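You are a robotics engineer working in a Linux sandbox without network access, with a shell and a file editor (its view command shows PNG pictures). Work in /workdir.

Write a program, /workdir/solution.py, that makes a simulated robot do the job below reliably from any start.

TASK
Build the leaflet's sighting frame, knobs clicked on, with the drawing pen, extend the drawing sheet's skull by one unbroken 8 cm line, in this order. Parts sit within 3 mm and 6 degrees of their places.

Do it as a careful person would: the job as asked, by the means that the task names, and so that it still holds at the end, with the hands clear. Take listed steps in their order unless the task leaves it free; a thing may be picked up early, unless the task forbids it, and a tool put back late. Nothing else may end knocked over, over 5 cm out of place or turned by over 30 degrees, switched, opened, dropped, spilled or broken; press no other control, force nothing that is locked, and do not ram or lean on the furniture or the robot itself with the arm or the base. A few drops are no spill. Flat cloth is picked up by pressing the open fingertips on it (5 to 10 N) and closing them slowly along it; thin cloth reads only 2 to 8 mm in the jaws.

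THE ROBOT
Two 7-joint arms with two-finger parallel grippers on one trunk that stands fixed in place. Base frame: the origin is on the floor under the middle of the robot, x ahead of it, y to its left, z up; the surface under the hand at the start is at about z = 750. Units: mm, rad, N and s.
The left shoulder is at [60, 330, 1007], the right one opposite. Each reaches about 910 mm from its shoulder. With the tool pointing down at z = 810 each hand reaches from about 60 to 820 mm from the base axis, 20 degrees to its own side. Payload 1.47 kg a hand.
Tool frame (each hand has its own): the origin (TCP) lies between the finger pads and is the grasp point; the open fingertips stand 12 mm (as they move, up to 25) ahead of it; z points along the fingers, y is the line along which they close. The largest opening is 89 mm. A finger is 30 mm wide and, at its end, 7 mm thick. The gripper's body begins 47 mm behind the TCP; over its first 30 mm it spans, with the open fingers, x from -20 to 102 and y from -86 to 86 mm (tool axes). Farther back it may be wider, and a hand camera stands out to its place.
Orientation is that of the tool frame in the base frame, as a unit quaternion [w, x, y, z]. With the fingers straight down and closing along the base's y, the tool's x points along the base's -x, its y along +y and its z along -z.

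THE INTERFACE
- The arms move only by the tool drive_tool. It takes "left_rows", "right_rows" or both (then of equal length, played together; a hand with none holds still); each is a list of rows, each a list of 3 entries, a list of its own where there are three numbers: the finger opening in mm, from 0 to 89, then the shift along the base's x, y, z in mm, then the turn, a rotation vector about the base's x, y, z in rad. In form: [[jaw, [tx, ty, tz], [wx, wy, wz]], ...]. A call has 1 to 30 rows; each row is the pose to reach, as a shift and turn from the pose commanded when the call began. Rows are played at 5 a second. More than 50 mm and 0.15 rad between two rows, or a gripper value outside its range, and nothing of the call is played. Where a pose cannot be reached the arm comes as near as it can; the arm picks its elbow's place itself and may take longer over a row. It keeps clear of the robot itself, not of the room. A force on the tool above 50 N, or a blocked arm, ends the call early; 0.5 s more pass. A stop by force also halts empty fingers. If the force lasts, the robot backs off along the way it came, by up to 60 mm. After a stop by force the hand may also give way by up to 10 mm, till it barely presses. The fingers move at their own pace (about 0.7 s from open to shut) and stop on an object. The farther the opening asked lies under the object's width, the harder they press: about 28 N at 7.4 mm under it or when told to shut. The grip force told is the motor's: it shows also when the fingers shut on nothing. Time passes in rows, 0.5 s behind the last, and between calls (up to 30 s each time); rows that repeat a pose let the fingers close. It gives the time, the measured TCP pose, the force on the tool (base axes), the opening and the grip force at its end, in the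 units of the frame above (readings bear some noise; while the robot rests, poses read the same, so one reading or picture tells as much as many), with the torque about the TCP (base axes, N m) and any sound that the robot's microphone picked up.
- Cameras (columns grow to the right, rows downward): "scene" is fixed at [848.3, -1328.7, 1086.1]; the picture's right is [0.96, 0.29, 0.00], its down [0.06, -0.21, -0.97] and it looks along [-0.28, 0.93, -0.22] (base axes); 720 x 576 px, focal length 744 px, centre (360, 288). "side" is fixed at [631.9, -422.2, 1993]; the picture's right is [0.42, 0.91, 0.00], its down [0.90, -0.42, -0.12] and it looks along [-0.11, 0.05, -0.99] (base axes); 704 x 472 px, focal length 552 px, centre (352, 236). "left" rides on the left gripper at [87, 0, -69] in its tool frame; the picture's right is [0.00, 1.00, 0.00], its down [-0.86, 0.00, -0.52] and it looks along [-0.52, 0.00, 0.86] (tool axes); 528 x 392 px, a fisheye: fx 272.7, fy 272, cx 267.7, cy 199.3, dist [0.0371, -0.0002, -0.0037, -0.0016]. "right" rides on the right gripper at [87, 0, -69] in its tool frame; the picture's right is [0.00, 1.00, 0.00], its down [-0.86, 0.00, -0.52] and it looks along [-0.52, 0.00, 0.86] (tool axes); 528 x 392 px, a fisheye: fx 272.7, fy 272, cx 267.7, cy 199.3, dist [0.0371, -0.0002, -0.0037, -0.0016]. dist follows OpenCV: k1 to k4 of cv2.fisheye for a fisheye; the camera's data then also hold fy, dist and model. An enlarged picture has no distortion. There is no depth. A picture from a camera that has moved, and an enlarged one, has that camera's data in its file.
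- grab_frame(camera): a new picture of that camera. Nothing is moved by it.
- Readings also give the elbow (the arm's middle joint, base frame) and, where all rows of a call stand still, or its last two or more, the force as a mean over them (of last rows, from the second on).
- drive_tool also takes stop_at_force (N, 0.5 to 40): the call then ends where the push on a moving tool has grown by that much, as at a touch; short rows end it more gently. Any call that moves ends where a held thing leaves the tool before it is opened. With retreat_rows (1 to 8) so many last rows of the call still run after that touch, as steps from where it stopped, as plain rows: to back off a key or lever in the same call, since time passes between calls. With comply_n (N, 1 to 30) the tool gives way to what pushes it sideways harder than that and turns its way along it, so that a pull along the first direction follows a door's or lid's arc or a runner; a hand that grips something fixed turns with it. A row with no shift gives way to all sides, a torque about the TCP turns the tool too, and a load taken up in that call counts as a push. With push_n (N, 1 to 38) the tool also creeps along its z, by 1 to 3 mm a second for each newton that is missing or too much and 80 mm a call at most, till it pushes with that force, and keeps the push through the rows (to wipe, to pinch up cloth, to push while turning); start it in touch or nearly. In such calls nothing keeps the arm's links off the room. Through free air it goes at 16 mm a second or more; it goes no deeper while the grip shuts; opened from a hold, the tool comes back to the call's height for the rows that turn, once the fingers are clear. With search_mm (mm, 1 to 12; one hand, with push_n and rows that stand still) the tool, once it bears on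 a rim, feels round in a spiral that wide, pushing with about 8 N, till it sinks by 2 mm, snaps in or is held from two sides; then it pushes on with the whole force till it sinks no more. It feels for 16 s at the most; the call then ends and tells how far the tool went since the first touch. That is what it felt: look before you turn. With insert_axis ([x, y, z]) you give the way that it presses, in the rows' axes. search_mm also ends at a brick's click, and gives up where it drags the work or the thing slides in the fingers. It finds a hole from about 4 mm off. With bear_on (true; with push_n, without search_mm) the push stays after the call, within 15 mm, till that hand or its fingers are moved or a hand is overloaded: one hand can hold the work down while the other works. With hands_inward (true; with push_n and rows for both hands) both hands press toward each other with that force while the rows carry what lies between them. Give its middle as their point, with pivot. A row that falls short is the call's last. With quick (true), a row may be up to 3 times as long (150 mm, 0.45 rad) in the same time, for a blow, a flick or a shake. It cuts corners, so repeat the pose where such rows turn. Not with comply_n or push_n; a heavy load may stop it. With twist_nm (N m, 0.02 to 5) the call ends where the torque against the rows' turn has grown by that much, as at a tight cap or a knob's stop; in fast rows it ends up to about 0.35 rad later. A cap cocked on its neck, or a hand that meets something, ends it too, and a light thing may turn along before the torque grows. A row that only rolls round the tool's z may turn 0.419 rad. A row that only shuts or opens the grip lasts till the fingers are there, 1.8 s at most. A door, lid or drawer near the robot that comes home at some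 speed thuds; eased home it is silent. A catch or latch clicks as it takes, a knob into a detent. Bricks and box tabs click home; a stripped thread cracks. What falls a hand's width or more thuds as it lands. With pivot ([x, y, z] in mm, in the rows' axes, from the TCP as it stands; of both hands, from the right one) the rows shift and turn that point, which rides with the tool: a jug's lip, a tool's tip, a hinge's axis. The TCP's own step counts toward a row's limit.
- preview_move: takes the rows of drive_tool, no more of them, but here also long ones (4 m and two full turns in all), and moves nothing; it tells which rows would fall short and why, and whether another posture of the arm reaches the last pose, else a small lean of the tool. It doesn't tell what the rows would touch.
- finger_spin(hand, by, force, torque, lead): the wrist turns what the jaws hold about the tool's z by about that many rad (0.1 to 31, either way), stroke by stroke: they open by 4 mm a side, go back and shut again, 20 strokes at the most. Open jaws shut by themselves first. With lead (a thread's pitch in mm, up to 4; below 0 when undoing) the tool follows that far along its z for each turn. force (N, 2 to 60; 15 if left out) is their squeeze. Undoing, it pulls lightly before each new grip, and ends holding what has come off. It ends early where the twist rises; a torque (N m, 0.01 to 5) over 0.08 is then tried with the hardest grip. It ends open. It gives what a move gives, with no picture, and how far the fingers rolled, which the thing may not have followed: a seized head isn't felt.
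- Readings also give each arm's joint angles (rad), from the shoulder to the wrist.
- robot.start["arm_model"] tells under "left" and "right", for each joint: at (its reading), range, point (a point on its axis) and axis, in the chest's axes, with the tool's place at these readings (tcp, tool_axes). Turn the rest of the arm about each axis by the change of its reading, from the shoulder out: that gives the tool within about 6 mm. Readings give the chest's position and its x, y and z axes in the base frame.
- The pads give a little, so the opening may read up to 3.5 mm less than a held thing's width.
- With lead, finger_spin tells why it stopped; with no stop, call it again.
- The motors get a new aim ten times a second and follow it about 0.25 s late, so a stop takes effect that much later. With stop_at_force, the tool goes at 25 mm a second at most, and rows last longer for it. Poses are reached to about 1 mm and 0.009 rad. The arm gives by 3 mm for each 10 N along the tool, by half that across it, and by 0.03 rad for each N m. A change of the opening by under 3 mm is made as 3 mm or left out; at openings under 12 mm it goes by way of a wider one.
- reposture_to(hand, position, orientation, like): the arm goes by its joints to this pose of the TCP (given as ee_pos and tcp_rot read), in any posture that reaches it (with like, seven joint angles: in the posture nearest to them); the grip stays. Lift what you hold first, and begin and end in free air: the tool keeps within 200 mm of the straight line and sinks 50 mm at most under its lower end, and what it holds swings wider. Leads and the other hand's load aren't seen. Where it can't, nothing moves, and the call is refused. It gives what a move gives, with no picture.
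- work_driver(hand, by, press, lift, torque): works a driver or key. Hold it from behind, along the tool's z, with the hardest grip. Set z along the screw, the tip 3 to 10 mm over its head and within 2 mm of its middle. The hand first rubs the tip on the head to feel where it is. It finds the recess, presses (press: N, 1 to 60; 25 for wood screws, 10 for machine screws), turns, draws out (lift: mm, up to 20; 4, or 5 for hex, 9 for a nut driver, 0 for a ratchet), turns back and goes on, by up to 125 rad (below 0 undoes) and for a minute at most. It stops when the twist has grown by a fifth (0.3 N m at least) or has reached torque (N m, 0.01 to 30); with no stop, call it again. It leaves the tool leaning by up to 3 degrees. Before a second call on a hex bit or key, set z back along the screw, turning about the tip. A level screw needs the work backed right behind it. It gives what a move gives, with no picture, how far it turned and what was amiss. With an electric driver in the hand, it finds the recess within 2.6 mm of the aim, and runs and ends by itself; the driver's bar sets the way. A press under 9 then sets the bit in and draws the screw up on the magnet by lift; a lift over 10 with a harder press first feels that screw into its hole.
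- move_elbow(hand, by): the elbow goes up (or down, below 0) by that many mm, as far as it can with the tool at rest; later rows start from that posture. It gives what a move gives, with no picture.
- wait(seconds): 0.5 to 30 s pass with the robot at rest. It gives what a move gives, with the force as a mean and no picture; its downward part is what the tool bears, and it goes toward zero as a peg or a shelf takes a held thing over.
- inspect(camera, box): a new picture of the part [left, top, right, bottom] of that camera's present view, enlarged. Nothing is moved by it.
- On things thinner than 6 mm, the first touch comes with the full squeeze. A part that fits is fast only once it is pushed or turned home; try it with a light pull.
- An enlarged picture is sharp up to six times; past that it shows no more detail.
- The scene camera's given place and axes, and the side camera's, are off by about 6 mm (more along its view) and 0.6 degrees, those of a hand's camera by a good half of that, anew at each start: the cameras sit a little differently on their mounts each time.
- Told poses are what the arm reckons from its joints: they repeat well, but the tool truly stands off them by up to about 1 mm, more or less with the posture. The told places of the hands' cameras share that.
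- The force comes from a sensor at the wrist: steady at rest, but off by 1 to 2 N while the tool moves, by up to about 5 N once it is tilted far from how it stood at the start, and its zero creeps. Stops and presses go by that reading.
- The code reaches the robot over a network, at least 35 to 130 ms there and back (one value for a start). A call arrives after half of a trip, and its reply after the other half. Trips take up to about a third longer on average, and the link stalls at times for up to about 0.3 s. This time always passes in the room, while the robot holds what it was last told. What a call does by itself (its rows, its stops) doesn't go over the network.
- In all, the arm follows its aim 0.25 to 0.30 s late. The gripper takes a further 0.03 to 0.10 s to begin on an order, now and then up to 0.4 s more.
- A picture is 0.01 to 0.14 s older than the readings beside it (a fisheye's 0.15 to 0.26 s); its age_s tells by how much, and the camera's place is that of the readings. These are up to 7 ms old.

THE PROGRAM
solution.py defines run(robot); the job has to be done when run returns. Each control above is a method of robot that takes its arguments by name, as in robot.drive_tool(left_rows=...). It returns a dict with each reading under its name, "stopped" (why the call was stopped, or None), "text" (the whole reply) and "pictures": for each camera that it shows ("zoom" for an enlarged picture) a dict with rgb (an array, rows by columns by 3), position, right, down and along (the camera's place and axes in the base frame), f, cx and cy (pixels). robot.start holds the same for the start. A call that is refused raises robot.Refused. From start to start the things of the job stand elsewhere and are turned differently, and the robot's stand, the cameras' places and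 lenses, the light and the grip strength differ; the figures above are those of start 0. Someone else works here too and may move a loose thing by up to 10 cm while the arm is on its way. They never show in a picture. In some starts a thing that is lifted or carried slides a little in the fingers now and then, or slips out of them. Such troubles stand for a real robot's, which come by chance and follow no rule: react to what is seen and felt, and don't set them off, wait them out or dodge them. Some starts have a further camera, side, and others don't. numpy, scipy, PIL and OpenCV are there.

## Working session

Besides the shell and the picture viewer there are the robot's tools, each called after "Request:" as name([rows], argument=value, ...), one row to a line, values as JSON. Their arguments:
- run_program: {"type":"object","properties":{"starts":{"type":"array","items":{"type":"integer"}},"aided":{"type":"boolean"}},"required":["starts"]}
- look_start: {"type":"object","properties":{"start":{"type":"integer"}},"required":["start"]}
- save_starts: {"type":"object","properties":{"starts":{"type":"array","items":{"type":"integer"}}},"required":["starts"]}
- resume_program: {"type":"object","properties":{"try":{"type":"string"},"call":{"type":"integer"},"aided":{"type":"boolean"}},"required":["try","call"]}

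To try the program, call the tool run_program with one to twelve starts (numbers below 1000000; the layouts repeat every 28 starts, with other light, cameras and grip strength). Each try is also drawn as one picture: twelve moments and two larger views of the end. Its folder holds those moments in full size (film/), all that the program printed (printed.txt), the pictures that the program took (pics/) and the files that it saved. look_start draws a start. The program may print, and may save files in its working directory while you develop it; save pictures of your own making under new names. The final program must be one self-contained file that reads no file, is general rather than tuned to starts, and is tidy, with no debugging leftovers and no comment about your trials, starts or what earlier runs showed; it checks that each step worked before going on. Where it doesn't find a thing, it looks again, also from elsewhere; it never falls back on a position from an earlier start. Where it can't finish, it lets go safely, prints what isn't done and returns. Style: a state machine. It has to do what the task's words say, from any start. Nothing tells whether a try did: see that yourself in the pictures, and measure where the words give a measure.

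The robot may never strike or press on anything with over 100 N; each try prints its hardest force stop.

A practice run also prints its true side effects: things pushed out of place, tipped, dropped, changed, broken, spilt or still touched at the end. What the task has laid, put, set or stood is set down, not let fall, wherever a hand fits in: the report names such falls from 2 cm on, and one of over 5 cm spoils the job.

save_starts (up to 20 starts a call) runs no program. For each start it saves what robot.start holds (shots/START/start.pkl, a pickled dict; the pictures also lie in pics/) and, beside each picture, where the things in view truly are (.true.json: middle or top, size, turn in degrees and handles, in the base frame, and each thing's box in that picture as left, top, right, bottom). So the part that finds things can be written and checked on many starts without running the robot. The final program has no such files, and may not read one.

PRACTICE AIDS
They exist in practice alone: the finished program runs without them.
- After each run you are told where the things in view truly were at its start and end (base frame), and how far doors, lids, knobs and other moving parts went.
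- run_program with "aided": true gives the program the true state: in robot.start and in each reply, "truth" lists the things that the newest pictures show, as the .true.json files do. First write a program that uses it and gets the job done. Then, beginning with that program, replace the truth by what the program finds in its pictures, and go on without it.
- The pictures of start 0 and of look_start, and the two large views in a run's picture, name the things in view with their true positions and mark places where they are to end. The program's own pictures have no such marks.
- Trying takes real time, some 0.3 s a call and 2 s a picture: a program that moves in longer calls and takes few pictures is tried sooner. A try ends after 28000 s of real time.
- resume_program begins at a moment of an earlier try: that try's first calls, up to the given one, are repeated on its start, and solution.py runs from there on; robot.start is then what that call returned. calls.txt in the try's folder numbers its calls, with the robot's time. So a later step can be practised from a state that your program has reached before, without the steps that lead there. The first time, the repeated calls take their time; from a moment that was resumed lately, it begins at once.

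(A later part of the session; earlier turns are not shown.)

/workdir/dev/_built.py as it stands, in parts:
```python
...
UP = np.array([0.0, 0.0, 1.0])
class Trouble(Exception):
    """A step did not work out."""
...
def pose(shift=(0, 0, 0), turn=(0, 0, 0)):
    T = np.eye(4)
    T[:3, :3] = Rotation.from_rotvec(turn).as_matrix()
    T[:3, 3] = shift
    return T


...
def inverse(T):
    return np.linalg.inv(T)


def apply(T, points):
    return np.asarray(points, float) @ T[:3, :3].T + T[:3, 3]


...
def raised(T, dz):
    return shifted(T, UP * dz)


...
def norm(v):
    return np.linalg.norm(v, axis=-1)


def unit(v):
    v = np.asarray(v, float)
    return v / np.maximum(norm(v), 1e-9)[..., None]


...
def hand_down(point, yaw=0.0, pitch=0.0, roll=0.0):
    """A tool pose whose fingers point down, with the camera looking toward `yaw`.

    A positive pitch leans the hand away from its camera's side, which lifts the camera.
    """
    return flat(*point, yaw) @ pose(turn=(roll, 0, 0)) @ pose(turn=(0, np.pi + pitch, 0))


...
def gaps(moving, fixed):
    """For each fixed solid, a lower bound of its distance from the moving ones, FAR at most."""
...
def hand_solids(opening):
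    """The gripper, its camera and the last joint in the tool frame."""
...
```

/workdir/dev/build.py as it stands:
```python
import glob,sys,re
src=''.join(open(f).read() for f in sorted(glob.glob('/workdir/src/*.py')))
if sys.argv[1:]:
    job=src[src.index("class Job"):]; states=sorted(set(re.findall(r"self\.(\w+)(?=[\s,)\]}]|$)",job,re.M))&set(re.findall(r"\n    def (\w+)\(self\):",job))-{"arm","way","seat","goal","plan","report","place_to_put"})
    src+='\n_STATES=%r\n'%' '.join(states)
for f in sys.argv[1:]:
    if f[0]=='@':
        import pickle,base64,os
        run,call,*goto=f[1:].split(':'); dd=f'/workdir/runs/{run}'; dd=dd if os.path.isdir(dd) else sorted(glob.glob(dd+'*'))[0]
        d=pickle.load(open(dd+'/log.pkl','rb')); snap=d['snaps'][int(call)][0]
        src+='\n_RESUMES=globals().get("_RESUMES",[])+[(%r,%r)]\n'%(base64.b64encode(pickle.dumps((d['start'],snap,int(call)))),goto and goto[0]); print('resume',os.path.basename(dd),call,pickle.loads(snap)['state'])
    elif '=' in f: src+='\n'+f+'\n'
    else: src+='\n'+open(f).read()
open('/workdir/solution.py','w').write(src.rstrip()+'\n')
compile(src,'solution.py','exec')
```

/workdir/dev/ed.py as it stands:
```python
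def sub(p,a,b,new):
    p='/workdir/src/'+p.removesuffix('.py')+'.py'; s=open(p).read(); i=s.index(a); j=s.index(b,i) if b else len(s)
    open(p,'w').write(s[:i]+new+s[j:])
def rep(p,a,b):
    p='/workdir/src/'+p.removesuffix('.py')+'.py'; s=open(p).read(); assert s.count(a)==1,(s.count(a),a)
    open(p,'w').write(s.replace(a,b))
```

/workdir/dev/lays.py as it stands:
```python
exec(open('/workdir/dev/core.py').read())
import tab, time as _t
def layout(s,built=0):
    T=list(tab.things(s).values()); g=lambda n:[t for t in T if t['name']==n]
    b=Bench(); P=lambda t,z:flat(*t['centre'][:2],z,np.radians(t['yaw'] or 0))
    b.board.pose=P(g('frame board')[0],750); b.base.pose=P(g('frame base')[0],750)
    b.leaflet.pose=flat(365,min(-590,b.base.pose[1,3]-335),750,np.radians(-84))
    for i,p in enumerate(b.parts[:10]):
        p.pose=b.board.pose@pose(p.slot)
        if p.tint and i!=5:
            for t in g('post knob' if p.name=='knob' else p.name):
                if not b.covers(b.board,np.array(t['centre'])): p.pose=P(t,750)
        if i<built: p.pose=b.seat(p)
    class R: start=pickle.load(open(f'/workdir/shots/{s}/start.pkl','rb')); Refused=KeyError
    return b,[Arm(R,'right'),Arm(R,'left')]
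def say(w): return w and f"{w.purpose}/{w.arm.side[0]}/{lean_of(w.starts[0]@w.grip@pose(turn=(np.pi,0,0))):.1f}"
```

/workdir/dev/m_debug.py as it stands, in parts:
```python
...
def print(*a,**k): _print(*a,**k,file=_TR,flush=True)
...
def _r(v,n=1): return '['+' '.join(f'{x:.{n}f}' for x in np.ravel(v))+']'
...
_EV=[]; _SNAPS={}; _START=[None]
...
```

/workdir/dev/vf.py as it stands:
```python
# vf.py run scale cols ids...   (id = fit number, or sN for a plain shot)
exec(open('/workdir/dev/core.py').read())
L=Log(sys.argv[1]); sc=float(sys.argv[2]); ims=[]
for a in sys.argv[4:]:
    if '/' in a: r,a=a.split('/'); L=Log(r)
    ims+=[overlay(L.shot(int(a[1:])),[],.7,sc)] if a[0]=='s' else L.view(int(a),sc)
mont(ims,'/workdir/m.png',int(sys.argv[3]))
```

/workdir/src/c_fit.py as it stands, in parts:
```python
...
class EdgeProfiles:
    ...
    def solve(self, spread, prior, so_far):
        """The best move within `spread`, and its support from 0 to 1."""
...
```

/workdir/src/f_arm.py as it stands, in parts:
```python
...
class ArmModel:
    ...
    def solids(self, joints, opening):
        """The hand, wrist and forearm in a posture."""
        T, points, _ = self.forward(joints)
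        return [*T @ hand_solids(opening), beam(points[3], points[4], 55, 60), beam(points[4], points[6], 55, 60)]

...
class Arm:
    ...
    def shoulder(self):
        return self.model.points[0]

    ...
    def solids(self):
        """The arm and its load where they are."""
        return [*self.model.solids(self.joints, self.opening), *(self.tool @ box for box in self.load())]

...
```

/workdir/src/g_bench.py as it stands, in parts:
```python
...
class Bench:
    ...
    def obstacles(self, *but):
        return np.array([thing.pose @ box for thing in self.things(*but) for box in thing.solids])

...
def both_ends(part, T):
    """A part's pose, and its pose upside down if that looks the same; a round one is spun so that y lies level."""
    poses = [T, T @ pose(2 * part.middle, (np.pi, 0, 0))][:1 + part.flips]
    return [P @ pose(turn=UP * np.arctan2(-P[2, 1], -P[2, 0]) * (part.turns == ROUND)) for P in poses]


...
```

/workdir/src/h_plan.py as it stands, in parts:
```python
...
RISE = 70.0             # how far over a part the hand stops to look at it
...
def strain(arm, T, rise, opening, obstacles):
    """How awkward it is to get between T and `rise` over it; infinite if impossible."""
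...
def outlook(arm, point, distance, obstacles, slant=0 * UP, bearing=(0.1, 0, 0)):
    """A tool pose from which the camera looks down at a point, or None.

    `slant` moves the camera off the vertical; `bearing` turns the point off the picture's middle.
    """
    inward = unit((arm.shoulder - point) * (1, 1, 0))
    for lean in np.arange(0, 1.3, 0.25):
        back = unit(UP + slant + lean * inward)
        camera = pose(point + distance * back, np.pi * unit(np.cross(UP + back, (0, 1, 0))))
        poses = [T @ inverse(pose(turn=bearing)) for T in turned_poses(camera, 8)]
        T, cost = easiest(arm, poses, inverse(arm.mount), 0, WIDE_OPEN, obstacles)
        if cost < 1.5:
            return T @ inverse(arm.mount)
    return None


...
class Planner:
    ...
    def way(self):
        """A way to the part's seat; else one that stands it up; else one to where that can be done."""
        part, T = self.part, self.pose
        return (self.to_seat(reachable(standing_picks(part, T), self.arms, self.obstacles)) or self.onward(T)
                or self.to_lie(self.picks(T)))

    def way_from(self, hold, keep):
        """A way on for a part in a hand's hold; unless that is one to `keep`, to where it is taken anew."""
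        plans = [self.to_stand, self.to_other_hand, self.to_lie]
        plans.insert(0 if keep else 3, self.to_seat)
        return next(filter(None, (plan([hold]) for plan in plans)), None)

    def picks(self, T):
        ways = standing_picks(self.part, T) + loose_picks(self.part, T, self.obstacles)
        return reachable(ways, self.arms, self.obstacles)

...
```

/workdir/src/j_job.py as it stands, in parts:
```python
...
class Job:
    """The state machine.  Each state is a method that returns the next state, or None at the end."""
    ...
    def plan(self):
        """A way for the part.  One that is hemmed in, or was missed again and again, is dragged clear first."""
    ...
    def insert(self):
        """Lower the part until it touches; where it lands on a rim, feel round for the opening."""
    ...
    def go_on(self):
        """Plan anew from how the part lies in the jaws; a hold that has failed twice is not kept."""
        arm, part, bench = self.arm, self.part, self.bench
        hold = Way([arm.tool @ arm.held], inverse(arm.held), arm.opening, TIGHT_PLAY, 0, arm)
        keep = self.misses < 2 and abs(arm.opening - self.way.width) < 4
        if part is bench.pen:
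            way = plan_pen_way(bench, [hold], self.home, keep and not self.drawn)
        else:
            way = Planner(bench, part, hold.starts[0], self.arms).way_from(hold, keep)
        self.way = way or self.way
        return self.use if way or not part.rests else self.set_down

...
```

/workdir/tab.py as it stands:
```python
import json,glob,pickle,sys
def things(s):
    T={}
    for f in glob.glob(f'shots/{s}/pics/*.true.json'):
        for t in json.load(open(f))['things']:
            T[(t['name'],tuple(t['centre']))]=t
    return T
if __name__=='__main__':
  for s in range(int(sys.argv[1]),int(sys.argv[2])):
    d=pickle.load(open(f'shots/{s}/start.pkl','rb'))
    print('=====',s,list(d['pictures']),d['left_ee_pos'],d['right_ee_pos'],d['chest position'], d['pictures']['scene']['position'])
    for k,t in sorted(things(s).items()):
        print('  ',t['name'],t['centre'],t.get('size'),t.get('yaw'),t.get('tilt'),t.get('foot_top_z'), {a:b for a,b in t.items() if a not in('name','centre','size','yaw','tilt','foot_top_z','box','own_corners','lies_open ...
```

```bash
cd /workdir && dev/pq 032_start39 1 140 165 | grep -v 'posture differs' | head -50; dev/pb 032_start39 140 999 'examined|way on|== (set_down|give)' | head -14
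```

```text
 == recover post @50
 == examine post @51
 examined#0 s=0.59 v=0.5 tone=0.57 moved=[19.2 0.9 -46.8] swing=-9.3 at=[419.1 -64.9 1030.4] tilt=9.3 1s true [418.0, -66.0, 1029.0] tilt 10
 == survey post @61
 == resume post @66
 == go_on post @66
 way on seat right cost 0.5 lean 0.16 to [309 -218 754] 0s
 == use post @66
 == carry post @75
 == align post @82
 held moved [0.0 0.0 0.0] r=[0 0 0] best=0.65
 fit#16 base s=0.70/0.5 d=[0.3 0.7 -0.3] r=[-0 0 -0] at=[391.0 -262.6 749.7]
 == insert post @85
 86 t140 drive r n5 j0 [0.0 0.0 -23.0] {sf: 5} -> [314.3 -215.9 947.1] F[0.1 -0.1 -0.3] w7.9 g28 STOP 3 (right) FORCE 
 87 t158 drive r n2 j0 [0.0 0.0 0.0] {'push_n': 8, 'search_mm': 3, 'insert_axis': [0, 0, -1]} -> [312.9 -216.1 945.6] F[0.8 -0.2 6.9] w7.6 g28 {'the right tool went 
 89 t159 drive r n5 j0 [0.0 0.0 -21.7] {sf: 5} -> [313.5 -216.2 945.2] F[0.1 0.3 -0.4] w7.6 g28 STOP 2 (right) FORCE 
 90 t176 drive r n2 j0 [0.0 0.0 0.0] {'push_n': 8, 'search_mm': 3, 'insert_axis': [0, 0, -1]} -> [311.5 -216.3 943.8] F[0.6 0.2 7.1] w7.6 g28 {'the right tool went s
 92 t178 drive r n4 j0 [0.0 0.0 -19.9] {sf: 5} -> [313.4 -216.5 943.2] F[0.5 0.4 -0.2] w7.6 g28 STOP 2 (right) FORCE 
 !! TROUBLE the post stops 15 mm short of its seat
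 == recover post @92
 == examine post @93
 examined#17 s=0.60 v=0.5 tone=0.62 moved=[0.0 0.6 4.2] swing=-1.5 at=[420.0 -64.1 1034.7] tilt=11.1 1s true [419.0, -66.0, 1032.0] tilt 11
 == survey post @107
 == resume post @112
 == go_on post @112
 way on seat right cost 0.6 lean 0.19 to [310 -217 754] 0s
 == use post @112
 == carry post @121
 == align post @128
 held moved [0.0 0.0 0.0] r=[0 -0 -0] best=0.65
 fit#33 base s=0.70/0.5 d=[-0.1 0.1 -0.3] r=[0 0 0] at=[390.9 -262.5 749.7]
 == insert post @131
 132 t250 drive r n5 j0 [0.0 0.0 -23.0] {sf: 5} -> [312.5 -215.5 943.8] F[0.2 0.5 -0.2] w7.6 g28 STOP 2 (right) FORCE 
 133 t268 drive r n2 j0 [0.0 0.0 0.0] {'push_n': 8, 'search_mm': 3, 'insert_axis': [0, 0, -1]} -> [311.7 -214.6 942.4] F[0.8 -0.2 7.3] w7.6 g28 {'the right tool went
 135 t270 drive r n5 j0 [0.0 0.0 -22.5] {sf: 5} -> [311.7 -216.0 941.9] F[-0.3 0.2 0.3] w7.6 g28 STOP 2 (right) FORCE 
 136 t287 drive r n2 j0 [0.0 0.0 0.0] {'push_n': 8, 'search_mm': 3, 'insert_axis': [0, 0, -1]} -> [311.2 -213.1 942.2] F[-0.6 -1.0 6.9] w7.6 g28 {'the right tool wen
 138 t289 drive r n5 j0 [0.0 0.0 -22.3] {sf: 5} -> [312.6 -215.1 942.2] F[0.2 0.0 0.6] w7.6 g27 STOP 2 (right) FORCE 
 !! TROUBLE the post stops 18 mm short of its seat
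 == recover post @138
 == examine post @139
 examined#34 s=0.59 v=0.5 tone=0.57 moved=[2.2 0.1 2.5] swing=-2.4 at=[421.2 -64.0 1037.3] tilt=13.3 1s true [421.0, -66.0, 1035.0] tilt 13
 way on seat right cost 0.7 lean 0.23 to [310 -217 754] 0s
 examined#51 s=0.60 v=0.5 tone=0.55 moved=[-3.7 -0.0 0.1] swing=3.2 at=[417.9 -64.2 1036.8] tilt=9.7 1s true [417.0, -66.0, 1034.0] tilt 10
 way on seat right cost 0.6 lean 0.18 to [310 -217 754] 0s
 examined#68 s=0.57 v=0.5 tone=0.54 moved=[0.3 -0.0 0.3] swing=-0.7 at=[418.7 -64.4 1037.3] tilt=10.9 1s true [418.0, -66.0, 1034.0] tilt 11
 way on seat right cost 0.7 lean 0.19 to [309 -217 754] 0s
 examined#85 s=0.62 v=0.5 tone=0.58 moved=[-2.8 0.2 -0.2] swing=2.6 at=[415.6 -64.1 1036.8] tilt=8.1 1s true [415.0, -66.0, 1034.0] tilt 8
 way on seat right cost 0.5 lean 0.14 to [310 -217 754] 0s
 examined#102 s=0.61 v=0.5 tone=0.59 moved=[0.6 0.1 -0.3] swing=-0.3 at=[415.9 -64.0 1036.9] tilt=8.5 1s true [415.0, -66.0, 1034.0] tilt 9
 way on seat right cost 0.5 lean 0.15 to [309 -217 754] 0s
 examined#119 s=0.60 v=0.5 tone=0.56 moved=[-1.1 0.1 0.3] swing=0.2 at=[415.1 -64.1 1037.1] tilt=8.3 1s true [414.0, -66.0, 1034.0] tilt 8
 way on seat right cost 0.5 lean 0.15 to [310 -217 754] 0s
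 examined#136 s=0.62 v=0.5 tone=0.58 moved=[-0.5 -0.2 -0.0] swing=0.6 at=[414.9 -64.5 1037.0] tilt=7.8 1s true [414.0, -66.0, 1034.0] tilt 8
 way on seat right cost 0.5 lean 0.13 to [309 -217 754] 0s
 examined#153 s=0.63 v=0.5 tone=0.58 moved=[-1.0 -0.2 -0.5] swing=0.8 at=[413.8 -64.2 1036.8] tilt=7.0 1s true [413.0, -66.0, 1034.0] tilt 7
```

```bash
cd /workdir && export OMP_NUM_THREADS=1 OPENBLAS_NUM_THREADS=1 && rm -f m.png; python dev/vf.py 031_start34 0.8 4 0 032_start39/0 && dev/pl 029_start34 | sed -n '/== approach bottom/,/TROUBLE/p' | head -16 | cut -c1-150
```

```text
 == approach bottom rail @74
 fit#38 bottom rail s=0.78/1.0 d=[1.3 1.8 0.2] r=[-2 0 -5] at=[389.2 154.8 768.2]
 == grasp bottom rail @80
 82 t121 drive r n2 j28 [1.8 -1.5 -30.0] -> [393.1 185.6 842.8] F[-0.2 0.0 0.3] w28.4 g0 
 83 t124 drive r n4 j28 [1.4 10.6 -38.6] {sf: 4} -> [394.2 197.3 804.4] F[-0.1 0.3 0.2] w28.4 g0 
 == lift bottom rail @84
 85 t126 drive r n3 j0 [0.0 0.0 30.0] -> [394.3 196.3 834.4] F[-0.2 0.2 -0.1] w13.9 g28 
 == use bottom rail @85
 == carry bottom rail @85
 == align bottom rail @89
 fit#74 bottom rail s=0.12/0.5 d=[2.5 0.1 1.2] r=[-0 1 0] at=[441.8 -237.7 942.1]
 !! TROUBLE the bottom rail is not in the jaws as it was
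```

View /workdir/m.png

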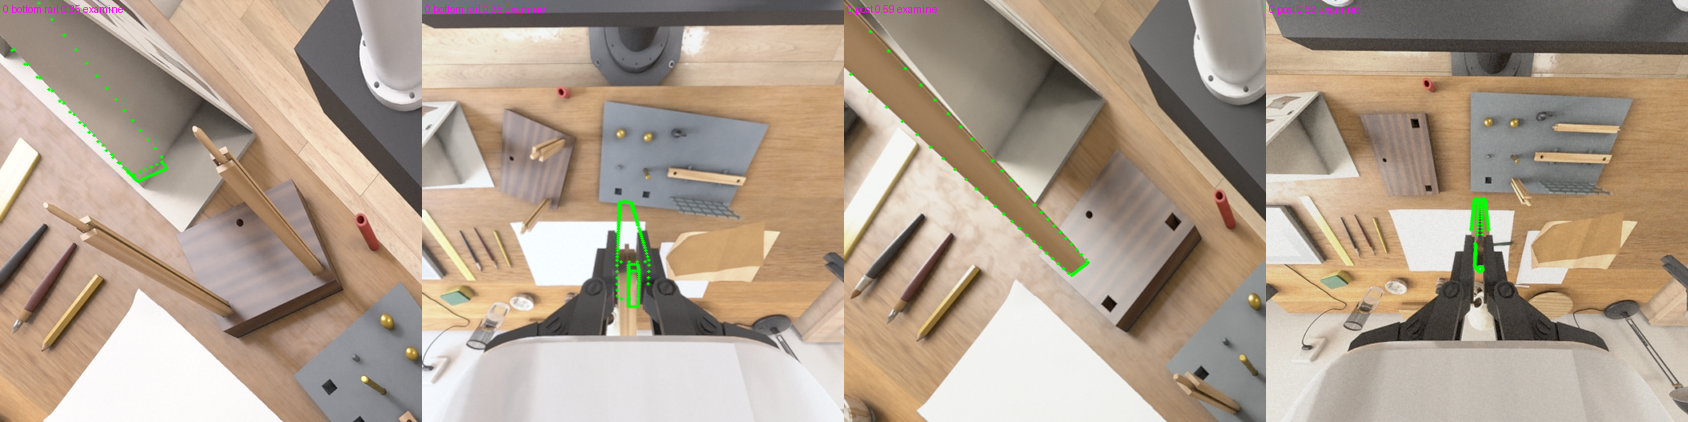

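```bash
cd /workdir && cat > /tmp/e3.py <<'EOF'
import sys; sys.path.insert(0,'/workdir/dev')
from ed import *
rep('h_plan',"camera = pose(point + distance * back, np.pi * unit(np.cross(UP + back, (0, 1, 0))))","camera = pose(point + distance * back, np.pi * unit(UP + back)) @ pose(turn=(np.pi, 0, 0))")
sub('h_plan','    def way_from(','    def picks(','''    def way_from(self, hold, keep):
        """A way on for a held part: to its seat if the hold is one to `keep`, else to where it is taken anew."""
        plans = [self.to_seat] * keep + [self.to_stand, self.to_other_hand, self.to_lie]
        return next(filter(None, (plan([hold]) for plan in plans)), None)

''')
rep('j_job','way_from(hold, keep)','way_from(hold, keep or not part.rests)')
EOF
python /tmp/e3.py; export OMP_NUM_THREADS=1 OPENBLAS_NUM_THREADS=1; cat > /tmp/t6.py <<'EOF'
exec(open('/workdir/dev/lays.py').read())
b,arms=layout(6,4)
for arm,other in (arms,arms[::-1]):
  for size in (17,45,82):
    T=hand_down((400,0.2*arm.shoulder[1],1120)); q=arm.model.solve(T)
    c=T[:3,3]-(15+size/2)*UP
    for sl in (3,2):
      g=outlook(other,c,190+size,np.array([*b.obstacles(),*arm.model.solids(q,20)]),sl*np.array([0,np.sign(other.shoulder[1]),0]))
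      print(arm.side,size,sl,None if g is None else ((g@other.mount)[:3,3].round(),(g@other.mount)[:3,2].round(2),g[:3,2].round(2),other.model.solve(g).round(1)))
EOF
python /tmp/t6.py
```

```text
right 17 3 (array([ 400.,  130., 1162.]), array([-0.  , -0.91, -0.41]), array([ 0.  , -0.99,  0.12]), array([ 0.1, -0.2,  0. ,  2.6,  1.7,  1.6, -2.4]))
right 17 2 (array([ 400.,  119., 1189.]), array([ 0.  , -0.85, -0.53]), array([ 0.  , -1.  , -0.02]), array([ 0.1, -0.3,  0. ,  2.5,  1.6,  1.5, -2.2]))
right 45 3 (array([ 400.,  157., 1157.]), array([-0.  , -0.98, -0.22]), array([-0.  , -0.72, -0.69]), array([ 0.3, -0.4,  0. ,  2.1,  0.8,  1.2,  1.7]))
right 45 2 (array([ 400.,  144., 1188.]), array([ 0.  , -0.85, -0.53]), array([ 0.  , -1.  , -0.02]), array([ 0. , -0.3,  0. ,  2.5,  1.6,  1.5, -2.2]))
right 82 3 (array([ 400.,  192., 1150.]), array([ 0.07, -0.97, -0.25]), array([-0.31, -0.76, -0.57]), array([ 0.1, -0.1,  0. ,  1.9,  0.9,  1.7,  2.2]))
right 82 2 (array([ 400.,  177., 1186.]), array([ 0.  , -0.93, -0.36]), array([-0.  , -0.61, -0.79]), array([ 0.3, -0.4,  0. ,  2. ,  0.6,  1.3,  1.8]))
left 17 3 (array([ 400., -130., 1162.]), array([ 0.  ,  0.91, -0.41]), array([-0.  ,  0.99,  0.12]), array([ 0.1, -0.2,  0. ,  2.6,  1.7,  1.6, -2.4]))
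left 17 2 (array([ 400., -119., 1189.]), array([-0.  ,  0.85, -0.53]), array([-0.  ,  1.  , -0.02]), array([ 0.1, -0.3,  0. ,  2.5,  1.6,  1.5, -2.2]))
left 45 3 (array([ 400., -157., 1157.]), array([ 0.  ,  0.98, -0.22]), array([ 0.  ,  0.72, -0.69]), array([ 0.4, -0.4,  0. ,  2.1,  0.8,  1.2,  1.7]))
left 45 2 (array([ 400., -144., 1188.]), array([-0.  ,  0.85, -0.53]), array([-0.  ,  1.  , -0.02]), array([ 0. , -0.3,  0. ,  2.5,  1.6,  1.5, -2.2]))
left 82 3 (array([ 400., -192., 1150.]), array([ 0.07,  0.97, -0.25]), array([-0.3 ,  0.76, -0.57]), array([ 0.1, -0.1,  0. ,  1.8,  0.9,  1.7,  2.2]))
left 82 2 (array([ 400., -177., 1186.]), array([-0.  ,  0.93, -0.36]), array([ 0.  ,  0.61, -0.79]), array([ 0.3, -0.4,  0. ,  2. ,  0.6,  1.3,  1.8]))
```

```bash
cd /workdir && cat > dev/h_hold.py <<'EOF'

# ======== dev only: holds that are not as believed, to exercise examine and go_on
def _hook(job):
    rng=np.random.default_rng(int(abs(sum(job.robot.start['pictures']['left']['position'])+sum(job.robot.start['right_ee_pos']))*100)+globals().get('_SALT',0))
    todo={i for i in range(11) if rng.uniform()<_PHOLD.get(i,_PHOLD['*'])}; grasp0=Job.grasp; true=[None]
    def grasp(self):
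        i=self.bench.parts.index(self.part); way=self.way; nominal=way.grip
        if i not in todo: return grasp0(self)
        todo.discard(i); big=self.part.size>40; top={'knob':0,'grid pane':.25}.get(self.part.name,.7)
        for _ in range(30):
            sw,sl=rng.uniform(-top,top),rng.uniform(0,8 if i in(3,4,2) else 25 if i<2 else 2 if i in(5,6,10) else 10)
            g=nominal@pose((0,0,15))@pose(turn=(0,sw,0))@pose((0,0,-15)); g=inverse(self.part.pose)@raised(self.part.pose@g,sl*(i!=10))
            if i<2 and (g[2,3]-25)>136: continue
            if strain(self.arm,self.part.pose@g,RISE,way.width+way.play,self.bench.obstacles(self.part))<5 and gaps(g@hand_solids(way.width+way.play),self.part.solids).min()>.5: way.grip=g; break
        else: sw=sl=0
        out=grasp0(self); true[0]=self.arm.held; self.arm.held=self.arm.held@inverse(inverse(way.grip))@inverse(nominal) if False else inverse(nominal); way.grip=nominal
        extra=rng.uniform()<.35; self.misses+=extra
        print(f'  ** HOLD swung {np.degrees(sw):.0f} slid {sl:.0f} extra {extra}'); _EV.append(f'hold{i}'); self._force=rng.uniform()<.5 or i in(5,6)
        return out
    grasp.__name__='grasp'; Job.grasp=grasp
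    use0=Job.use
    def use(self):
        if getattr(self,'_force',False):
            self._force=False; raise Trouble('made up')
        return use0(self)
    use.__name__='use'; Job.use=use
    def tell(name):
        f0=getattr(Job,name)
        def f(self,*a):
            out=f0(self,*a)
            if true[0] is not None and self.arm.part:
                h,t,p=self.arm.held,true[0],self.arm.part; h=min(both_ends(p,h)+[h],key=lambda h:norm(h[:3,3]-t[:3,3]))
                print(f'  ** ERR {name} foot {_r((h-t)[:3,3])} mid {_r(apply(h,p.middle)-apply(t,p.middle))} axis {np.degrees(norm(np.cross(h[:3,2],t[:3,2]))):.1f}')
            return out
        f.__name__=name; setattr(Job,name,f)
    tell('examine'); tell('measure_held'); lg0=Job.let_go
    def lg(self,rise): true[0]=None; return lg0(self,rise)
    Job.let_go=lg; pr0=Job.present
    def pr(self): out=pr0(self); true[0]=None; return out
    pr.__name__='present'; Job.present=pr
EOF
python dev/build.py dev/m_debug.py dev/h_hold.py "_PHOLD={'*':1}"
```

```text
(no output)
```

Request:
run_program(starts=[40,41,42,43], aided=true)

```text
start 40: the program ran to its end; ended at 2535 s after 1327 calls; force stops 6, the hardest at 73 N; side effects: none; picture: runs/033_start40/film.png
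truly, at the start (base frame, mm): frame base middle [441.0, -235.0, 761.0], turned -11.0 degrees; grooved post middle [500.0, 86.0, 836.0], turned -84.0 degrees; grooved post middle [508.0, 12.0, 836.0], turned -84.0 degrees; bottom rail middle [350.0, 216.0, 778.0], turned -84.0 degrees; grid pane middle [483.0, 225.0, 806.0], turned -84.0 degrees; top rail middle [416.0, 213.0, 780.0], turned -84.0 degrees; sight rod middle [437.0, 64.0, 790.0], turned -84.0 degrees; sight sleeve middle [444.0, 0.0, 788.0], turned -84.0 degrees; peep sight middle [342.0, 104.0, 792.0], turned -84.0 degrees; post knob middle [364.0, 46.0, 778.0], turned -84.0 degrees; post knob middle [370.0, -13.0, 778.0], turned -84.0 degrees; drawing pen middle [747.0, -25.0, 756.0], turned -173.0 degrees; drawing sheet middle [750.0, -154.0, 750.0], its own corners [[602.0, 51.0, 750.0], [600.0, -360.0, 758.0], [898.0, -360.0, 754.0], [898.0, 60.0, 754.0]], 100% lying open; frame board middle [415.0, 132.0, 764.0], turned -84.0 degrees; graphite pencil middle [716.0, -423.0, 754.0], turned -2.0 degrees; dip pen middle [715.0, -477.0, 754.0], turned 95.0 degrees
truly, at the end (base frame, mm): frame base middle [452.0, -233.0, 761.0], turned -14.0 degrees; grooved post middle [541.0, -206.0, 836.0], turned 166.0 degrees; grooved post middle [386.0, -168.0, 836.0], turned -14.0 degrees; bottom rail middle [464.0, -187.0, 782.0], turned 166.0 degrees; grid pane middle [464.0, -187.0, 844.0], turned -14.0 degrees; top rail middle [464.0, -187.0, 902.0], turned -14.0 degrees; sight rod middle [439.0, -284.0, 790.0], turned 143.0 degrees; sight sleeve middle [440.0, -284.0, 792.0], turned 76.0 degrees; peep sight middle [439.0, -284.0, 836.0], turned 166.0 degrees; post knob middle [386.0, -168.0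, 917.0], turned -14.0 degrees; post knob middle [542.0, -206.0, 917.0], turned -13.0 degrees; drawing pen middle [745.0, -24.0, 756.0], turned -173.0 degrees; drawing sheet middle [752.0, -154.0, 750.0], its own corners [[605.0, 51.0, 750.0], [602.0, -359.0, 758.0], [900.0, -361.0, 754.0], [901.0, 59.0, 754.0]], 100% lying open; frame leaflet middle [407.0, -606.0, 883.0], turned -87.0 degrees
SUMMARY seated 11 calls 1327 events ['hold0', 'hold1', 'hold2', 'hold3', '301:the grid pane stops 19 mm short of its seat', '340:the left arm was stopped on its way', '385:the left arm was stopped on its way', '426:the left arm was stopped on its way', '470:the left arm was stopped on its way', '512:the left arm was stopped on its way', '555:the left arm was stopped on its way', 'hold4', '634:the top rail stops 18 mm short of its seat', '718:the top rail stops 12 mm short of its seat', 'hold5', 'hold6', 'hold7', 'hold8', '1049:the sight sleeve is not in the jaws as it was', 'hold9', 'hold10']

start 41: the program ran to its end; ended at 920 s after 498 calls; force stops 0; side effects: sf rod is still touched; picture: runs/033_start41/film.png
truly, at the start (base frame, mm): frame base middle [421.0, -176.0, 761.0], turned -91.0 degrees; grooved post middle [456.0, 126.0, 836.0], turned -90.0 degrees; grooved post middle [456.0, 51.0, 836.0], turned -90.0 degrees; bottom rail middle [322.0, 271.0, 778.0], turned -90.0 degrees; grid pane middle [455.0, 266.0, 806.0], turned -90.0 degrees; top rail middle [387.0, 261.0, 780.0], turned -90.0 degrees; sight rod middle [391.0, 111.0, 790.0], turned -90.0 degrees; sight sleeve middle [391.0, 46.0, 788.0], turned -90.0 degrees; peep sight middle [301.0, 161.0, 792.0], turned -90.0 degrees; post knob middle [316.0, 101.0, 778.0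], turned -90.0 degrees; post knob middle [316.0, 41.0, 778.0], turned -90.0 degrees; drawing pen middle [690.0, 51.0, 756.0], turned -180.0 degrees; drawing sheet middle [700.0, -104.0, 750.0], its own corners [[552.0, 101.0, 750.0], [550.0, -310.0, 758.0], [848.0, -310.0, 754.0], [848.0, 110.0, 754.0]], 100% lying open; frame board middle [376.0, 181.0, 764.0], turned -90.0 degrees; pen cap middle [690.0, 110.0, 758.0], turned -180.0 degrees; brown wrapping paper middle [674.0, 353.0, 752.0], its own corners [[553.0, 465.0, 750.0], [608.0, 241.0, 752.0], [800.0, 229.0, 753.0], [740.0, 534.0, 756.0]], 100% lying open
truly, at the end (base frame, mm): frame base middle [421.0, -175.0, 761.0], turned -91.0 degrees; grooved post middle [467.0, -257.0, 836.0], turned 89.0 degrees; grooved post middle [471.0, -96.0, 836.0], turned -92.0 degrees; bottom rail middle [469.0, -176.0, 782.0], turned 89.0 degrees; grid pane middle [469.0, -177.0, 844.0], turned 89.0 degrees; top rail middle [469.0, -177.0, 902.0], turned 89.0 degrees; sight rod middle [392.0, -220.0, 1056.0], turned -162.0 degrees; sight sleeve middle [391.0, 46.0, 788.0], turned -90.0 degrees; peep sight middle [301.0, 161.0, 792.0], turned -90.0 degrees; post knob middle [471.0, -96.0, 917.0], turned -133.0 degrees; post knob middle [467.0, -257.0, 917.0], turned -1.0 degrees; drawing pen middle [690.0, 51.0, 756.0], turned -180.0 degrees; drawing sheet middle [700.0, -104.0, 750.0], its own corners [[552.0, 101.0, 750.0], [550.0, -310.0, 758.0], [848.0, -310.0, 754.0], [848.0, 110.0, 754.0]], 100% lying open; frame board middle [376.0, 181.0, 764.0], turned -90.0 degrees; pen cap middle [690.0, 110.0, 758.0], turned -180.0 degrees
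SUMMARY seated 7 calls 498 events ['hold0', 'hold1', 'hold2', 'hold3', 'hold4', 'hold5', 'hold6', 'hold7', '369:the sight rod is not in the jaws as it was', '473:the sight rod stops 10 mm short of its seat', 'CRASH t, hold.starts[0], self.arms).way_from(hold, keep or not part.rests)\n  File "solution.py", line 1527, in way_from\n    plans = [self.to_seat] * keep + [self.to_stand, self.to_other_hand, self.to_lie]\n            ~~~~~~~~~~~~~~~^~~~~~\nTypeError: can\'t multiply sequence by non-int of type \'numpy.bool\'\n']

start 42: the program ran to its end; ended at 918 s after 506 calls; force stops 0; side effects: none; picture: runs/033_start42/film.png
truly, at the start (base frame, mm): frame base middle [442.0, -142.0, 761.0], turned -23.0 degrees; grooved post middle [481.0, 177.0, 836.0], turned -97.0 degrees; grooved post middle [471.0, 102.0, 836.0], turned -97.0 degrees; bottom rail middle [364.0, 337.0, 778.0], turned -97.0 degrees; grid pane middle [496.0, 316.0, 806.0], turned -97.0 degrees; top rail middle [428.0, 319.0, 780.0], turned -97.0 degrees; sight rod middle [414.0, 170.0, 790.0], turned -97.0 degrees; sight sleeve middle [406.0, 105.0, 788.0], turned -97.0 degrees; peep sight middle [331.0, 230.0, 792.0], turned -97.0 degrees; post knob middle [339.0, 169.0, 778.0], turned -97.0 degrees; post knob middle [331.0, 110.0, 778.0], turned -97.0 degrees; drawing pen middle [747.0, 75.0, 756.0], turned -173.0 degrees; drawing sheet middle [750.0, -54.0, 750.0], its own corners [[602.0, 151.0, 750.0], [600.0, -260.0, 758.0], [898.0, -260.0, 754.0], [898.0, 160.0, 754.0]], 100% lying open; frame board middle [408.0, 241.0, 764.0], turned -97.0 degrees; pen cap middle [740.0, 134.0, 758.0], turned -173.0 degrees; graphite pencil middle [716.0, -323.0,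 754.0], turned -2.0 degrees
truly, at the end (base frame, mm): frame base middle [442.0, -142.0, 761.0], turned -23.0 degrees; grooved post middle [535.0, -129.0, 836.0], turned -23.0 degrees; grooved post middle [387.0, -67.0, 836.0], turned -23.0 degrees; bottom rail middle [438.0, 190.0, 778.0], turned -23.0 degrees; grid pane middle [496.0, 316.0, 806.0], turned -97.0 degrees; top rail middle [428.0, 319.0, 780.0], turned -97.0 degrees; sight rod middle [415.0, 170.0, 790.0], turned -97.0 degrees; sight sleeve middle [406.0, 105.0, 788.0], turned -97.0 degrees; peep sight middle [331.0, 230.0, 792.0], turned -97.0 degrees; post knob middle [339.0, 169.0, 778.0], turned -97.0 degrees; post knob middle [331.0, 110.0, 778.0], turned -97.0 degrees; drawing pen middle [747.0, 75.0, 756.0], turned -173.0 degrees; drawing sheet middle [750.0, -54.0, 750.0], its own corners [[602.0, 151.0, 750.0], [600.0, -260.0, 758.0], [898.0, -260.0, 754.0], [898.0, 160.0, 754.0]], 100% lying open
SUMMARY seated 2 calls 506 events ['hold0', '37:the post is not in the jaws as it was', 'hold1', 'hold2', '158:the bottom rail is not in the jaws as it was', '189:there is no place to set the bottom rail down', '216:there is no place to set the bottom rail down', '243:there is no place to set the bottom rail down', '271:there is no place to set the bottom rail down', '299:there is no place to set the bottom rail down', '326:there is no place to set the bottom rail down', '353:there is no place to set the bottom rail down', '381:there is no place to set the bottom rail down', '409:there is no place to set the bottom rail down', '436:there is no place to set the bottom rail down', '463:there is no place to set the bottom rail down', '490:there is no place to set the bottom rail down']

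start 43: the program ran to its end; ended at 1292 s after 672 calls; force stops 0; side effects: none; picture: runs/033_start43/film.png
truly, at the start (base frame, mm): frame base middle [449.0, -226.0, 761.0], turned -80.0 degrees; grooved post middle [500.0, 38.0, 836.0], turned -88.0 degrees; grooved post middle [503.0, -37.0, 836.0], turned -88.0 degrees; bottom rail middle [361.0, 178.0, 778.0], turned -88.0 degrees; grid pane middle [494.0, 177.0, 806.0], turned -88.0 degrees; top rail middle [426.0, 170.0, 780.0], turned -88.0 degrees; sight rod middle [436.0, 21.0, 790.0], turned -88.0 degrees; sight sleeve middle [438.0, -44.0, 788.0], turned -88.0 degrees; peep sight middle [344.0, 68.0, 792.0], turned -88.0 degrees; post knob middle [361.0, 8.0, 778.0], turned -88.0 degrees; post knob middle [363.0, -52.0, 778.0], turned -88.0 degrees; drawing pen middle [747.0, -24.0, 756.0], turned -173.0 degrees; drawing sheet middle [750.0, -154.0, 750.0], its own corners [[602.0, 51.0, 750.0], [600.0, -359.0, 758.0], [898.0, -360.0, 754.0], [898.0, 60.0, 754.0]], 100% lying open; frame board middle [419.0, 90.0, 764.0], turned -88.0 degrees; graphite pencil middle [716.0, -423.0, 754.0], turned -2.0 degrees; frame leaflet middle [423.0, -586.0, 883.0], turned -95.0 degrees
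truly, at the end (base frame, mm): frame base middle [449.0, -226.0, 761.0], turned -80.0 degrees; grooved post middle [510.0, -297.0, 836.0], turned -80.0 degrees; grooved post middle [481.0, -136.0, 836.0], turned 100.0 degrees; bottom rail middle [496.0, -218.0, 782.0], turned -80.0 degrees; grid pane middle [496.0, -216.0, 844.0], turned -80.0 degrees; top rail middle [398.0, -220.0, 782.0], turned 0.0 degrees; sight rod middle [436.0, 21.0, 790.0], turned -88.0 degrees; sight sleeve middle [438.0, -44.0, 788.0], turned -88.0 degrees; peep sight middle [344.0, 68.0, 792.0], turned -88.0 degrees; post knob middle [361.0, 8.0, 778.0], turned -88.0 degrees; post knob middle [363.0, -52.0, 778.0], turned -88.0 degrees; drawing pen middle [747.0, -24.0, 756.0], turned -173.0 degrees; drawing sheet middle [750.0, -154.0, 750.0], its own corners [[602.0, 51.0, 750.0], [600.0, -359.0, 758.0], [898.0, -360.0, 754.0], [898.0, 60.0, 754.0]], 100% lying open; frame leaflet middle [423.0, -586.0, 883.0], turned -95.0 degrees
SUMMARY seated 4 calls 672 events ['hold0', 'hold1', 'hold2', 'hold3', 'hold4', '310:the top rail is not in the jaws as it was', '342:there is no place to set the top rail down', '371:there is no place to set the top rail down', '399:there is no place to set the top rail down', '427:there is no place to set the top rail down', '456:there is no place to set the top rail down', '484:there is no place to set the top rail down', '512:there is no place to set the top rail down', '541:there is no place to set the top rail down', '570:there is no place to set the top rail down', '598:there is no place to set the top rail down', '627:there is no place to set the top rail down', '657:there is no place to set the top rail down']
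```

```bash
cd /workdir && for s in 40 41 42 43; do echo "### $s"; dev/pb 033_start$s 1 9999 'examined|\*\*|way on|!!|== (set_down|present)|held moved' 150 | grep -v 'held moved .0.0 0.0 0.0' | grep -v 'held moved' | awk '/no place/{n++; if(n>1) {skip=1}} !skip' | sed 's/ERR measure_held/ERR own/; s/ at=\[[^]]*\]//; s/ [0-9]*s true.*//' | head -52; done | cut -c1-110
```

```text
### 40
 ** HOLD swung 36 slid 18 extra True
 examined#21 s=0.73 v=0.7 tone=0.47 moved=[27.0 -0.3 -8.5] swing=-36.2 tilt=36.0
 ** ERR examine foot [0.4 -0.2 -0.6] mid [0.1 -0.3 -0.8] axis 0.2
 way on lay right cost 1.0 lean 0.63 to [330 460 750] 0s
 ** ERR own foot [0.4 -0.2 -0.6] mid [0.1 -0.3 -0.8] axis 0.2
 ** HOLD swung 18 slid 21 extra False
 examined#47 s=0.78 v=0.7 tone=0.54 moved=[18.7 -0.2 -11.5] swing=-18.3 tilt=32.5
 ** ERR examine foot [0.5 -0.1 -1.2] mid [0.4 -0.1 -1.3] axis 0.1
 way on seat left cost 0.2 lean 0.57 to [530 -201 754] 0s
 ** ERR own foot [0.5 -0.1 -1.2] mid [0.4 -0.1 -1.3] axis 0.1
 ** HOLD swung 14 slid 3 extra True
 examined#66 s=0.64 v=0.4 tone=0.68 moved=[-1.1 -0.3 9.7] swing=165.7 tilt=150.1
 ** ERR examine foot [0.2 -0.3 -0.2] mid [0.3 -0.3 -0.2] axis 0.4
 way on seat left cost 3.8 lean 0.27 to [452 -187 782] 0s
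 == set_down bottom rail @213
 ** HOLD swung -13 slid 5 extra False
 ** ERR own foot [-29.3 -0.1 -9.9] mid [-14.3 -0.1 -7.5] axis 16.6
 !! TROUBLE the grid pane stops 19 mm short of its seat
 examined#163 s=0.67 v=0.9 tone=0.75 moved=[-32.1 -0.1 12.7] swing=-119.2 tilt=137.2
 ** ERR examine foot [54.0 0.3 -34.3] mid [17.7 0.0 -20.3] axis 39.8
 way on seat left cost 0.3 lean 0.25 to [452 -188 792] 0s
 !! TROUBLE the left arm was stopped on its way
 examined#179 s=0.65 v=1.0 tone=0.81 moved=[-0.1 -0.3 -0.2] swing=-0.0 tilt=136.2
 ** ERR examine foot [54.1 -0.0 -34.1] mid [17.8 -0.2 -20.1] axis 39.7
 way on seat left cost 0.3 lean 0.25 to [452 -188 792] 0s
 !! TROUBLE the left arm was stopped on its way
 examined#195 s=0.65 v=1.0 tone=0.81 moved=[-0.0 -0.2 -0.3] swing=-0.2 tilt=137.0
 ** ERR examine foot [54.0 -0.2 -33.7] mid [17.9 -0.4 -19.8] axis 39.6
 way on seat left cost 0.3 lean 0.25 to [452 -188 792] 0s
 !! TROUBLE the left arm was stopped on its way
 examined#211 s=0.66 v=0.9 tone=0.80 moved=[0.2 -0.0 -0.1] swing=-0.0 tilt=137.1
 ** ERR examine foot [53.7 -0.2 -33.6] mid [17.6 -0.5 -19.8] axis 39.6
 way on seat left cost 0.3 lean 0.25 to [452 -188 792] 0s
 !! TROUBLE the left arm was stopped on its way
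 examined#227 s=0.66 v=1.0 tone=0.77 moved=[0.4 0.0 0.6] swing=-0.0 tilt=136.3
 ** ERR examine foot [53.4 -0.2 -34.1] mid [17.3 -0.4 -20.3] axis 39.5
 way on seat left cost 0.3 lean 0.25 to [452 -188 792] 0s
 !! TROUBLE the left arm was stopped on its way
 examined#243 s=0.67 v=1.0 tone=0.75 moved=[-0.2 -0.1 -1.2] swing=-0.0 tilt=135.9
 ** ERR examine foot [53.6 -0.3 -33.0] mid [17.5 -0.6 -19.1] axis 39.5
 way on seat left cost 0.3 lean 0.25 to [452 -188 792] 0s
 !! TROUBLE the left arm was stopped on its way
 examined#259 s=0.72 v=0.7 tone=0.79 moved=[-0.1 -0.1 0.7] swing=-179.7 tilt=43.6
 ** ERR examine foot [53.8 -1.1 -33.9] mid [17.6 -0.6 -19.9] axis 39.7
 way on seat left cost 2.1 lean 0.75 to [460 -186 792] 0s
 ** ERR own foot [53.8 -1.1 -33.9] mid [17.6 -0.6 -19.9] axis 39.7
 ** HOLD swung -17 slid 7 extra False
 ** ERR own foot [-3.5 -0.2 -6.7] mid [-2.7 -0.2 -6.9] axis 9.6
 !! TROUBLE the top rail stops 18 mm short of its seat
 examined#285 s=0.75 v=0.7 tone=0.76 moved=[-1.5 -0.3 -5.5] swing=173.2 tilt=178.9
 ** ERR examine foot [-2.6 -0.5 -1.2] mid [-1.2 -0.5 -1.4] axis 16.2
 way on seat left cost 2.1 lean 0.00 to [463 -185 896] 0s
### 41
 ** HOLD swung 20 slid 4 extra False
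 examined#21 s=0.80 v=0.6 tone=0.54 moved=[9.3 -0.3 -1.7] swing=-20.1 tilt=19.9
 ** ERR examine foot [2.0 -0.3 -0.1] mid [1.8 -0.2 -0.2] axis 0.1
 way on seat right cost 0.1 lean 0.35 to [471 -97 754] 0s
 ** ERR own foot [2.0 -0.3 -0.1] mid [1.8 -0.2 -0.2] axis 0.1
 ** HOLD swung -10 slid 23 extra False
 examined#40 s=0.71 v=0.6 tone=0.60 moved=[-10.2 0.2 -21.5] swing=10.1 tilt=10.1
 ** ERR examine foot [0.5 -0.0 -1.1] mid [0.8 0.2 -1.2] axis 0.3
 way on seat right cost 0.1 lean 0.18 to [467 -256 754] 0s
 ** ERR own foot [0.5 -0.0 -1.1] mid [0.8 0.2 -1.2] axis 0.3
 ** HOLD swung 9 slid 3 extra False
 ** ERR own foot [-1.0 -0.1 7.0] mid [-2.3 -0.1 6.5] axis 8.2
 ** HOLD swung -1 slid 1 extra False
 ** ERR own foot [-0.2 -0.0 0.2] mid [0.1 -0.0 0.3] axis 0.3
 ** HOLD swung 20 slid 1 extra False
 ** ERR own foot [1.7 0.1 -3.1] mid [-1.0 0.1 6.5] axis 8.8
 ** HOLD swung 0 slid 2 extra False
 examined#146 s=0.85 v=0.4 tone=0.32 moved=[0.2 -0.0 -2.4] swing=-0.2 tilt=0.1
 ** ERR examine foot [-0.3 -0.0 0.8] mid [-0.3 -0.0 0.8] axis 0.2
 way on seat right cost 2.3 lean 0.00 to [471 -96 906] 0s
 ** ERR own foot [-0.3 -0.0 0.8] mid [-0.3 -0.0 0.8] axis 0.2
 ** HOLD swung 0 slid 1 extra False
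 examined#166 s=0.87 v=0.4 tone=0.30 moved=[0.1 0.5 -2.2] swing=-0.0 tilt=0.2
 ** ERR examine foot [0.3 0.5 1.3] mid [0.4 0.5 1.3] axis 0.1
 way on seat right cost 2.3 lean 0.00 to [466 -258 906] 0s
 ** ERR own foot [0.3 0.5 1.3] mid [0.4 0.5 1.3] axis 0.1
 ** HOLD swung 29 slid 10 extra False
 !! TROUBLE the sight rod is not in the jaws as it was
 examined#192 s=0.69 v=0.1 tone=0.18 moved=[-10.7 0.1 51.9] swing=-177.1 tilt=176.9
 ** ERR examine foot [44.7 0.0 -53.6] mid [25.0 0.0 -58.2] axis 30.4
 way on seat right cost 0.5 lean 0.00 to [369 -173 754] 1s
 == set_down sight rod @395
 !! TROUBLE the sight rod stops 10 mm short of its seat
 examined#252 s=0.72 v=0.6 tone=0.36 moved=[-6.7 0.3 5.2] swing=-1.4 tilt=56.5
 try: return fn(self,*a,**k)
### 42
 ** HOLD swung -19 slid 12 extra False
 !! TROUBLE the post is not in the jaws as it was
 examined#27 s=0.80 v=0.6 tone=0.37 moved=[-14.0 -0.1 -10.2] swing=18.7 tilt=18.9
 ** ERR examine foot [-0.2 -0.2 0.4] mid [0.5 -0.1 0.2] axis 0.6
 way on seat right cost 0.1 lean 0.33 to [387 -69 754] 0s
 ** ERR own foot [-0.2 -0.2 0.4] mid [0.5 -0.1 0.2] axis 0.6
 ** HOLD swung -6 slid 12 extra False
 examined#46 s=0.71 v=0.6 tone=0.40 moved=[-4.8 0.4 -10.9] swing=5.3 tilt=5.7
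 ** ERR examine foot [-1.3 0.3 -0.8] mid [-0.3 0.4 -0.9] axis 0.7
 way on seat right cost 0.1 lean 0.09 to [535 -130 754] 0s
 ** ERR own foot [-1.3 0.3 -0.8] mid [-0.3 0.4 -0.9] axis 0.7
 ** HOLD swung 22 slid 1 extra False
 !! TROUBLE the bottom rail is not in the jaws as it was
 examined#101 s=0.67 v=0.4 tone=0.66 moved=[1.5 -0.2 19.1] swing=158.2 tilt=142.7
 ** ERR examine foot [-4.4 -0.1 -2.7] mid [-4.4 -0.1 -2.7] axis 0.2
 way on seat left cost 4.2 lean 0.27 to [460 -99 782] 0s
 == set_down bottom rail @179
 !! TROUBLE there is no place to set the bottom rail down
 examined#117 s=0.72 v=0.5 tone=0.62 moved=[-3.6 0.4 -3.1] swing=-0.0 tilt=142.8
 ** ERR examine foot [-0.8 0.3 0.5] mid [-0.8 0.3 0.5] axis 0.2
 way on seat left cost 4.2 lean 0.27 to [460 -99 782] 0s
 == set_down bottom rail @206
### 43
 ** HOLD swung -20 slid 7 extra False
 examined#21 s=0.77 v=0.6 tone=0.34 moved=[-10.7 0.1 -5.4] swing=19.7 tilt=19.3
 ** ERR examine foot [-1.8 0.3 0.6] mid [-1.5 0.1 0.5] axis 0.2
 way on seat right cost 0.1 lean 0.34 to [481 -141 754] 0s
 ** ERR own foot [-1.8 0.3 0.6] mid [-1.5 0.1 0.5] axis 0.2
 ** HOLD swung -5 slid 19 extra False
 examined#40 s=0.67 v=0.6 tone=0.38 moved=[-4.4 0.2 -18.7] swing=4.8 tilt=4.8
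 ** ERR examine foot [0.4 0.2 0.4] mid [0.5 0.3 0.4] axis 0.1
 way on seat right cost 0.1 lean 0.08 to [510 -297 754] 0s
 ** ERR own foot [0.4 0.2 0.4] mid [0.5 0.3 0.4] axis 0.1
 ** HOLD swung 1 slid 7 extra False
 examined#59 s=0.70 v=0.7 tone=0.47 moved=[1.7 0.2 -7.7] swing=178.8 tilt=163.3
 ** ERR examine foot [0.7 0.2 1.6] mid [0.8 0.2 1.6] axis 0.1
 way on seat right cost 3.4 lean 0.27 to [497 -218 782] 0s
 == set_down bottom rail @157
 ** HOLD swung -1 slid 4 extra True
 examined#119 s=0.72 v=0.7 tone=0.81 moved=[1.5 -0.1 -4.5] swing=1.3 tilt=13.0
 ** ERR examine foot [-1.1 -0.1 0.5] mid [-1.0 -0.1 0.5] axis 0.2
 way on seat left cost 0.4 lean 0.23 to [497 -219 792] 0s
 ** ERR own foot [-1.1 -0.1 0.5] mid [-1.0 -0.1 0.5] axis 0.2
 ** HOLD swung 38 slid 7 extra True
 !! TROUBLE the top rail is not in the jaws as it was
 examined#144 s=0.76 v=0.7 tone=0.55 moved=[6.1 0.1 -5.1] swing=-27.0 tilt=26.8
 ** ERR examine foot [1.2 0.1 0.3] mid [0.4 0.1 -0.2] axis 10.5
 way on seat right cost 2.0 lean 0.00 to [496 -219 896] 0s
 == set_down top rail @332
 !! TROUBLE there is no place to set the top rail down
 examined#160 s=0.75 v=0.7 tone=0.56 moved=[-0.2 0.1 -0.1] swing=-0.1 tilt=27.1
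 ** ERR examine foot [1.3 0.2 0.5] mid [0.5 0.2 -0.0] axis 10.5
 way on seat right cost 2.0 lean 0.00 to [496 -219 896] 0s
 == set_down top rail @362
```

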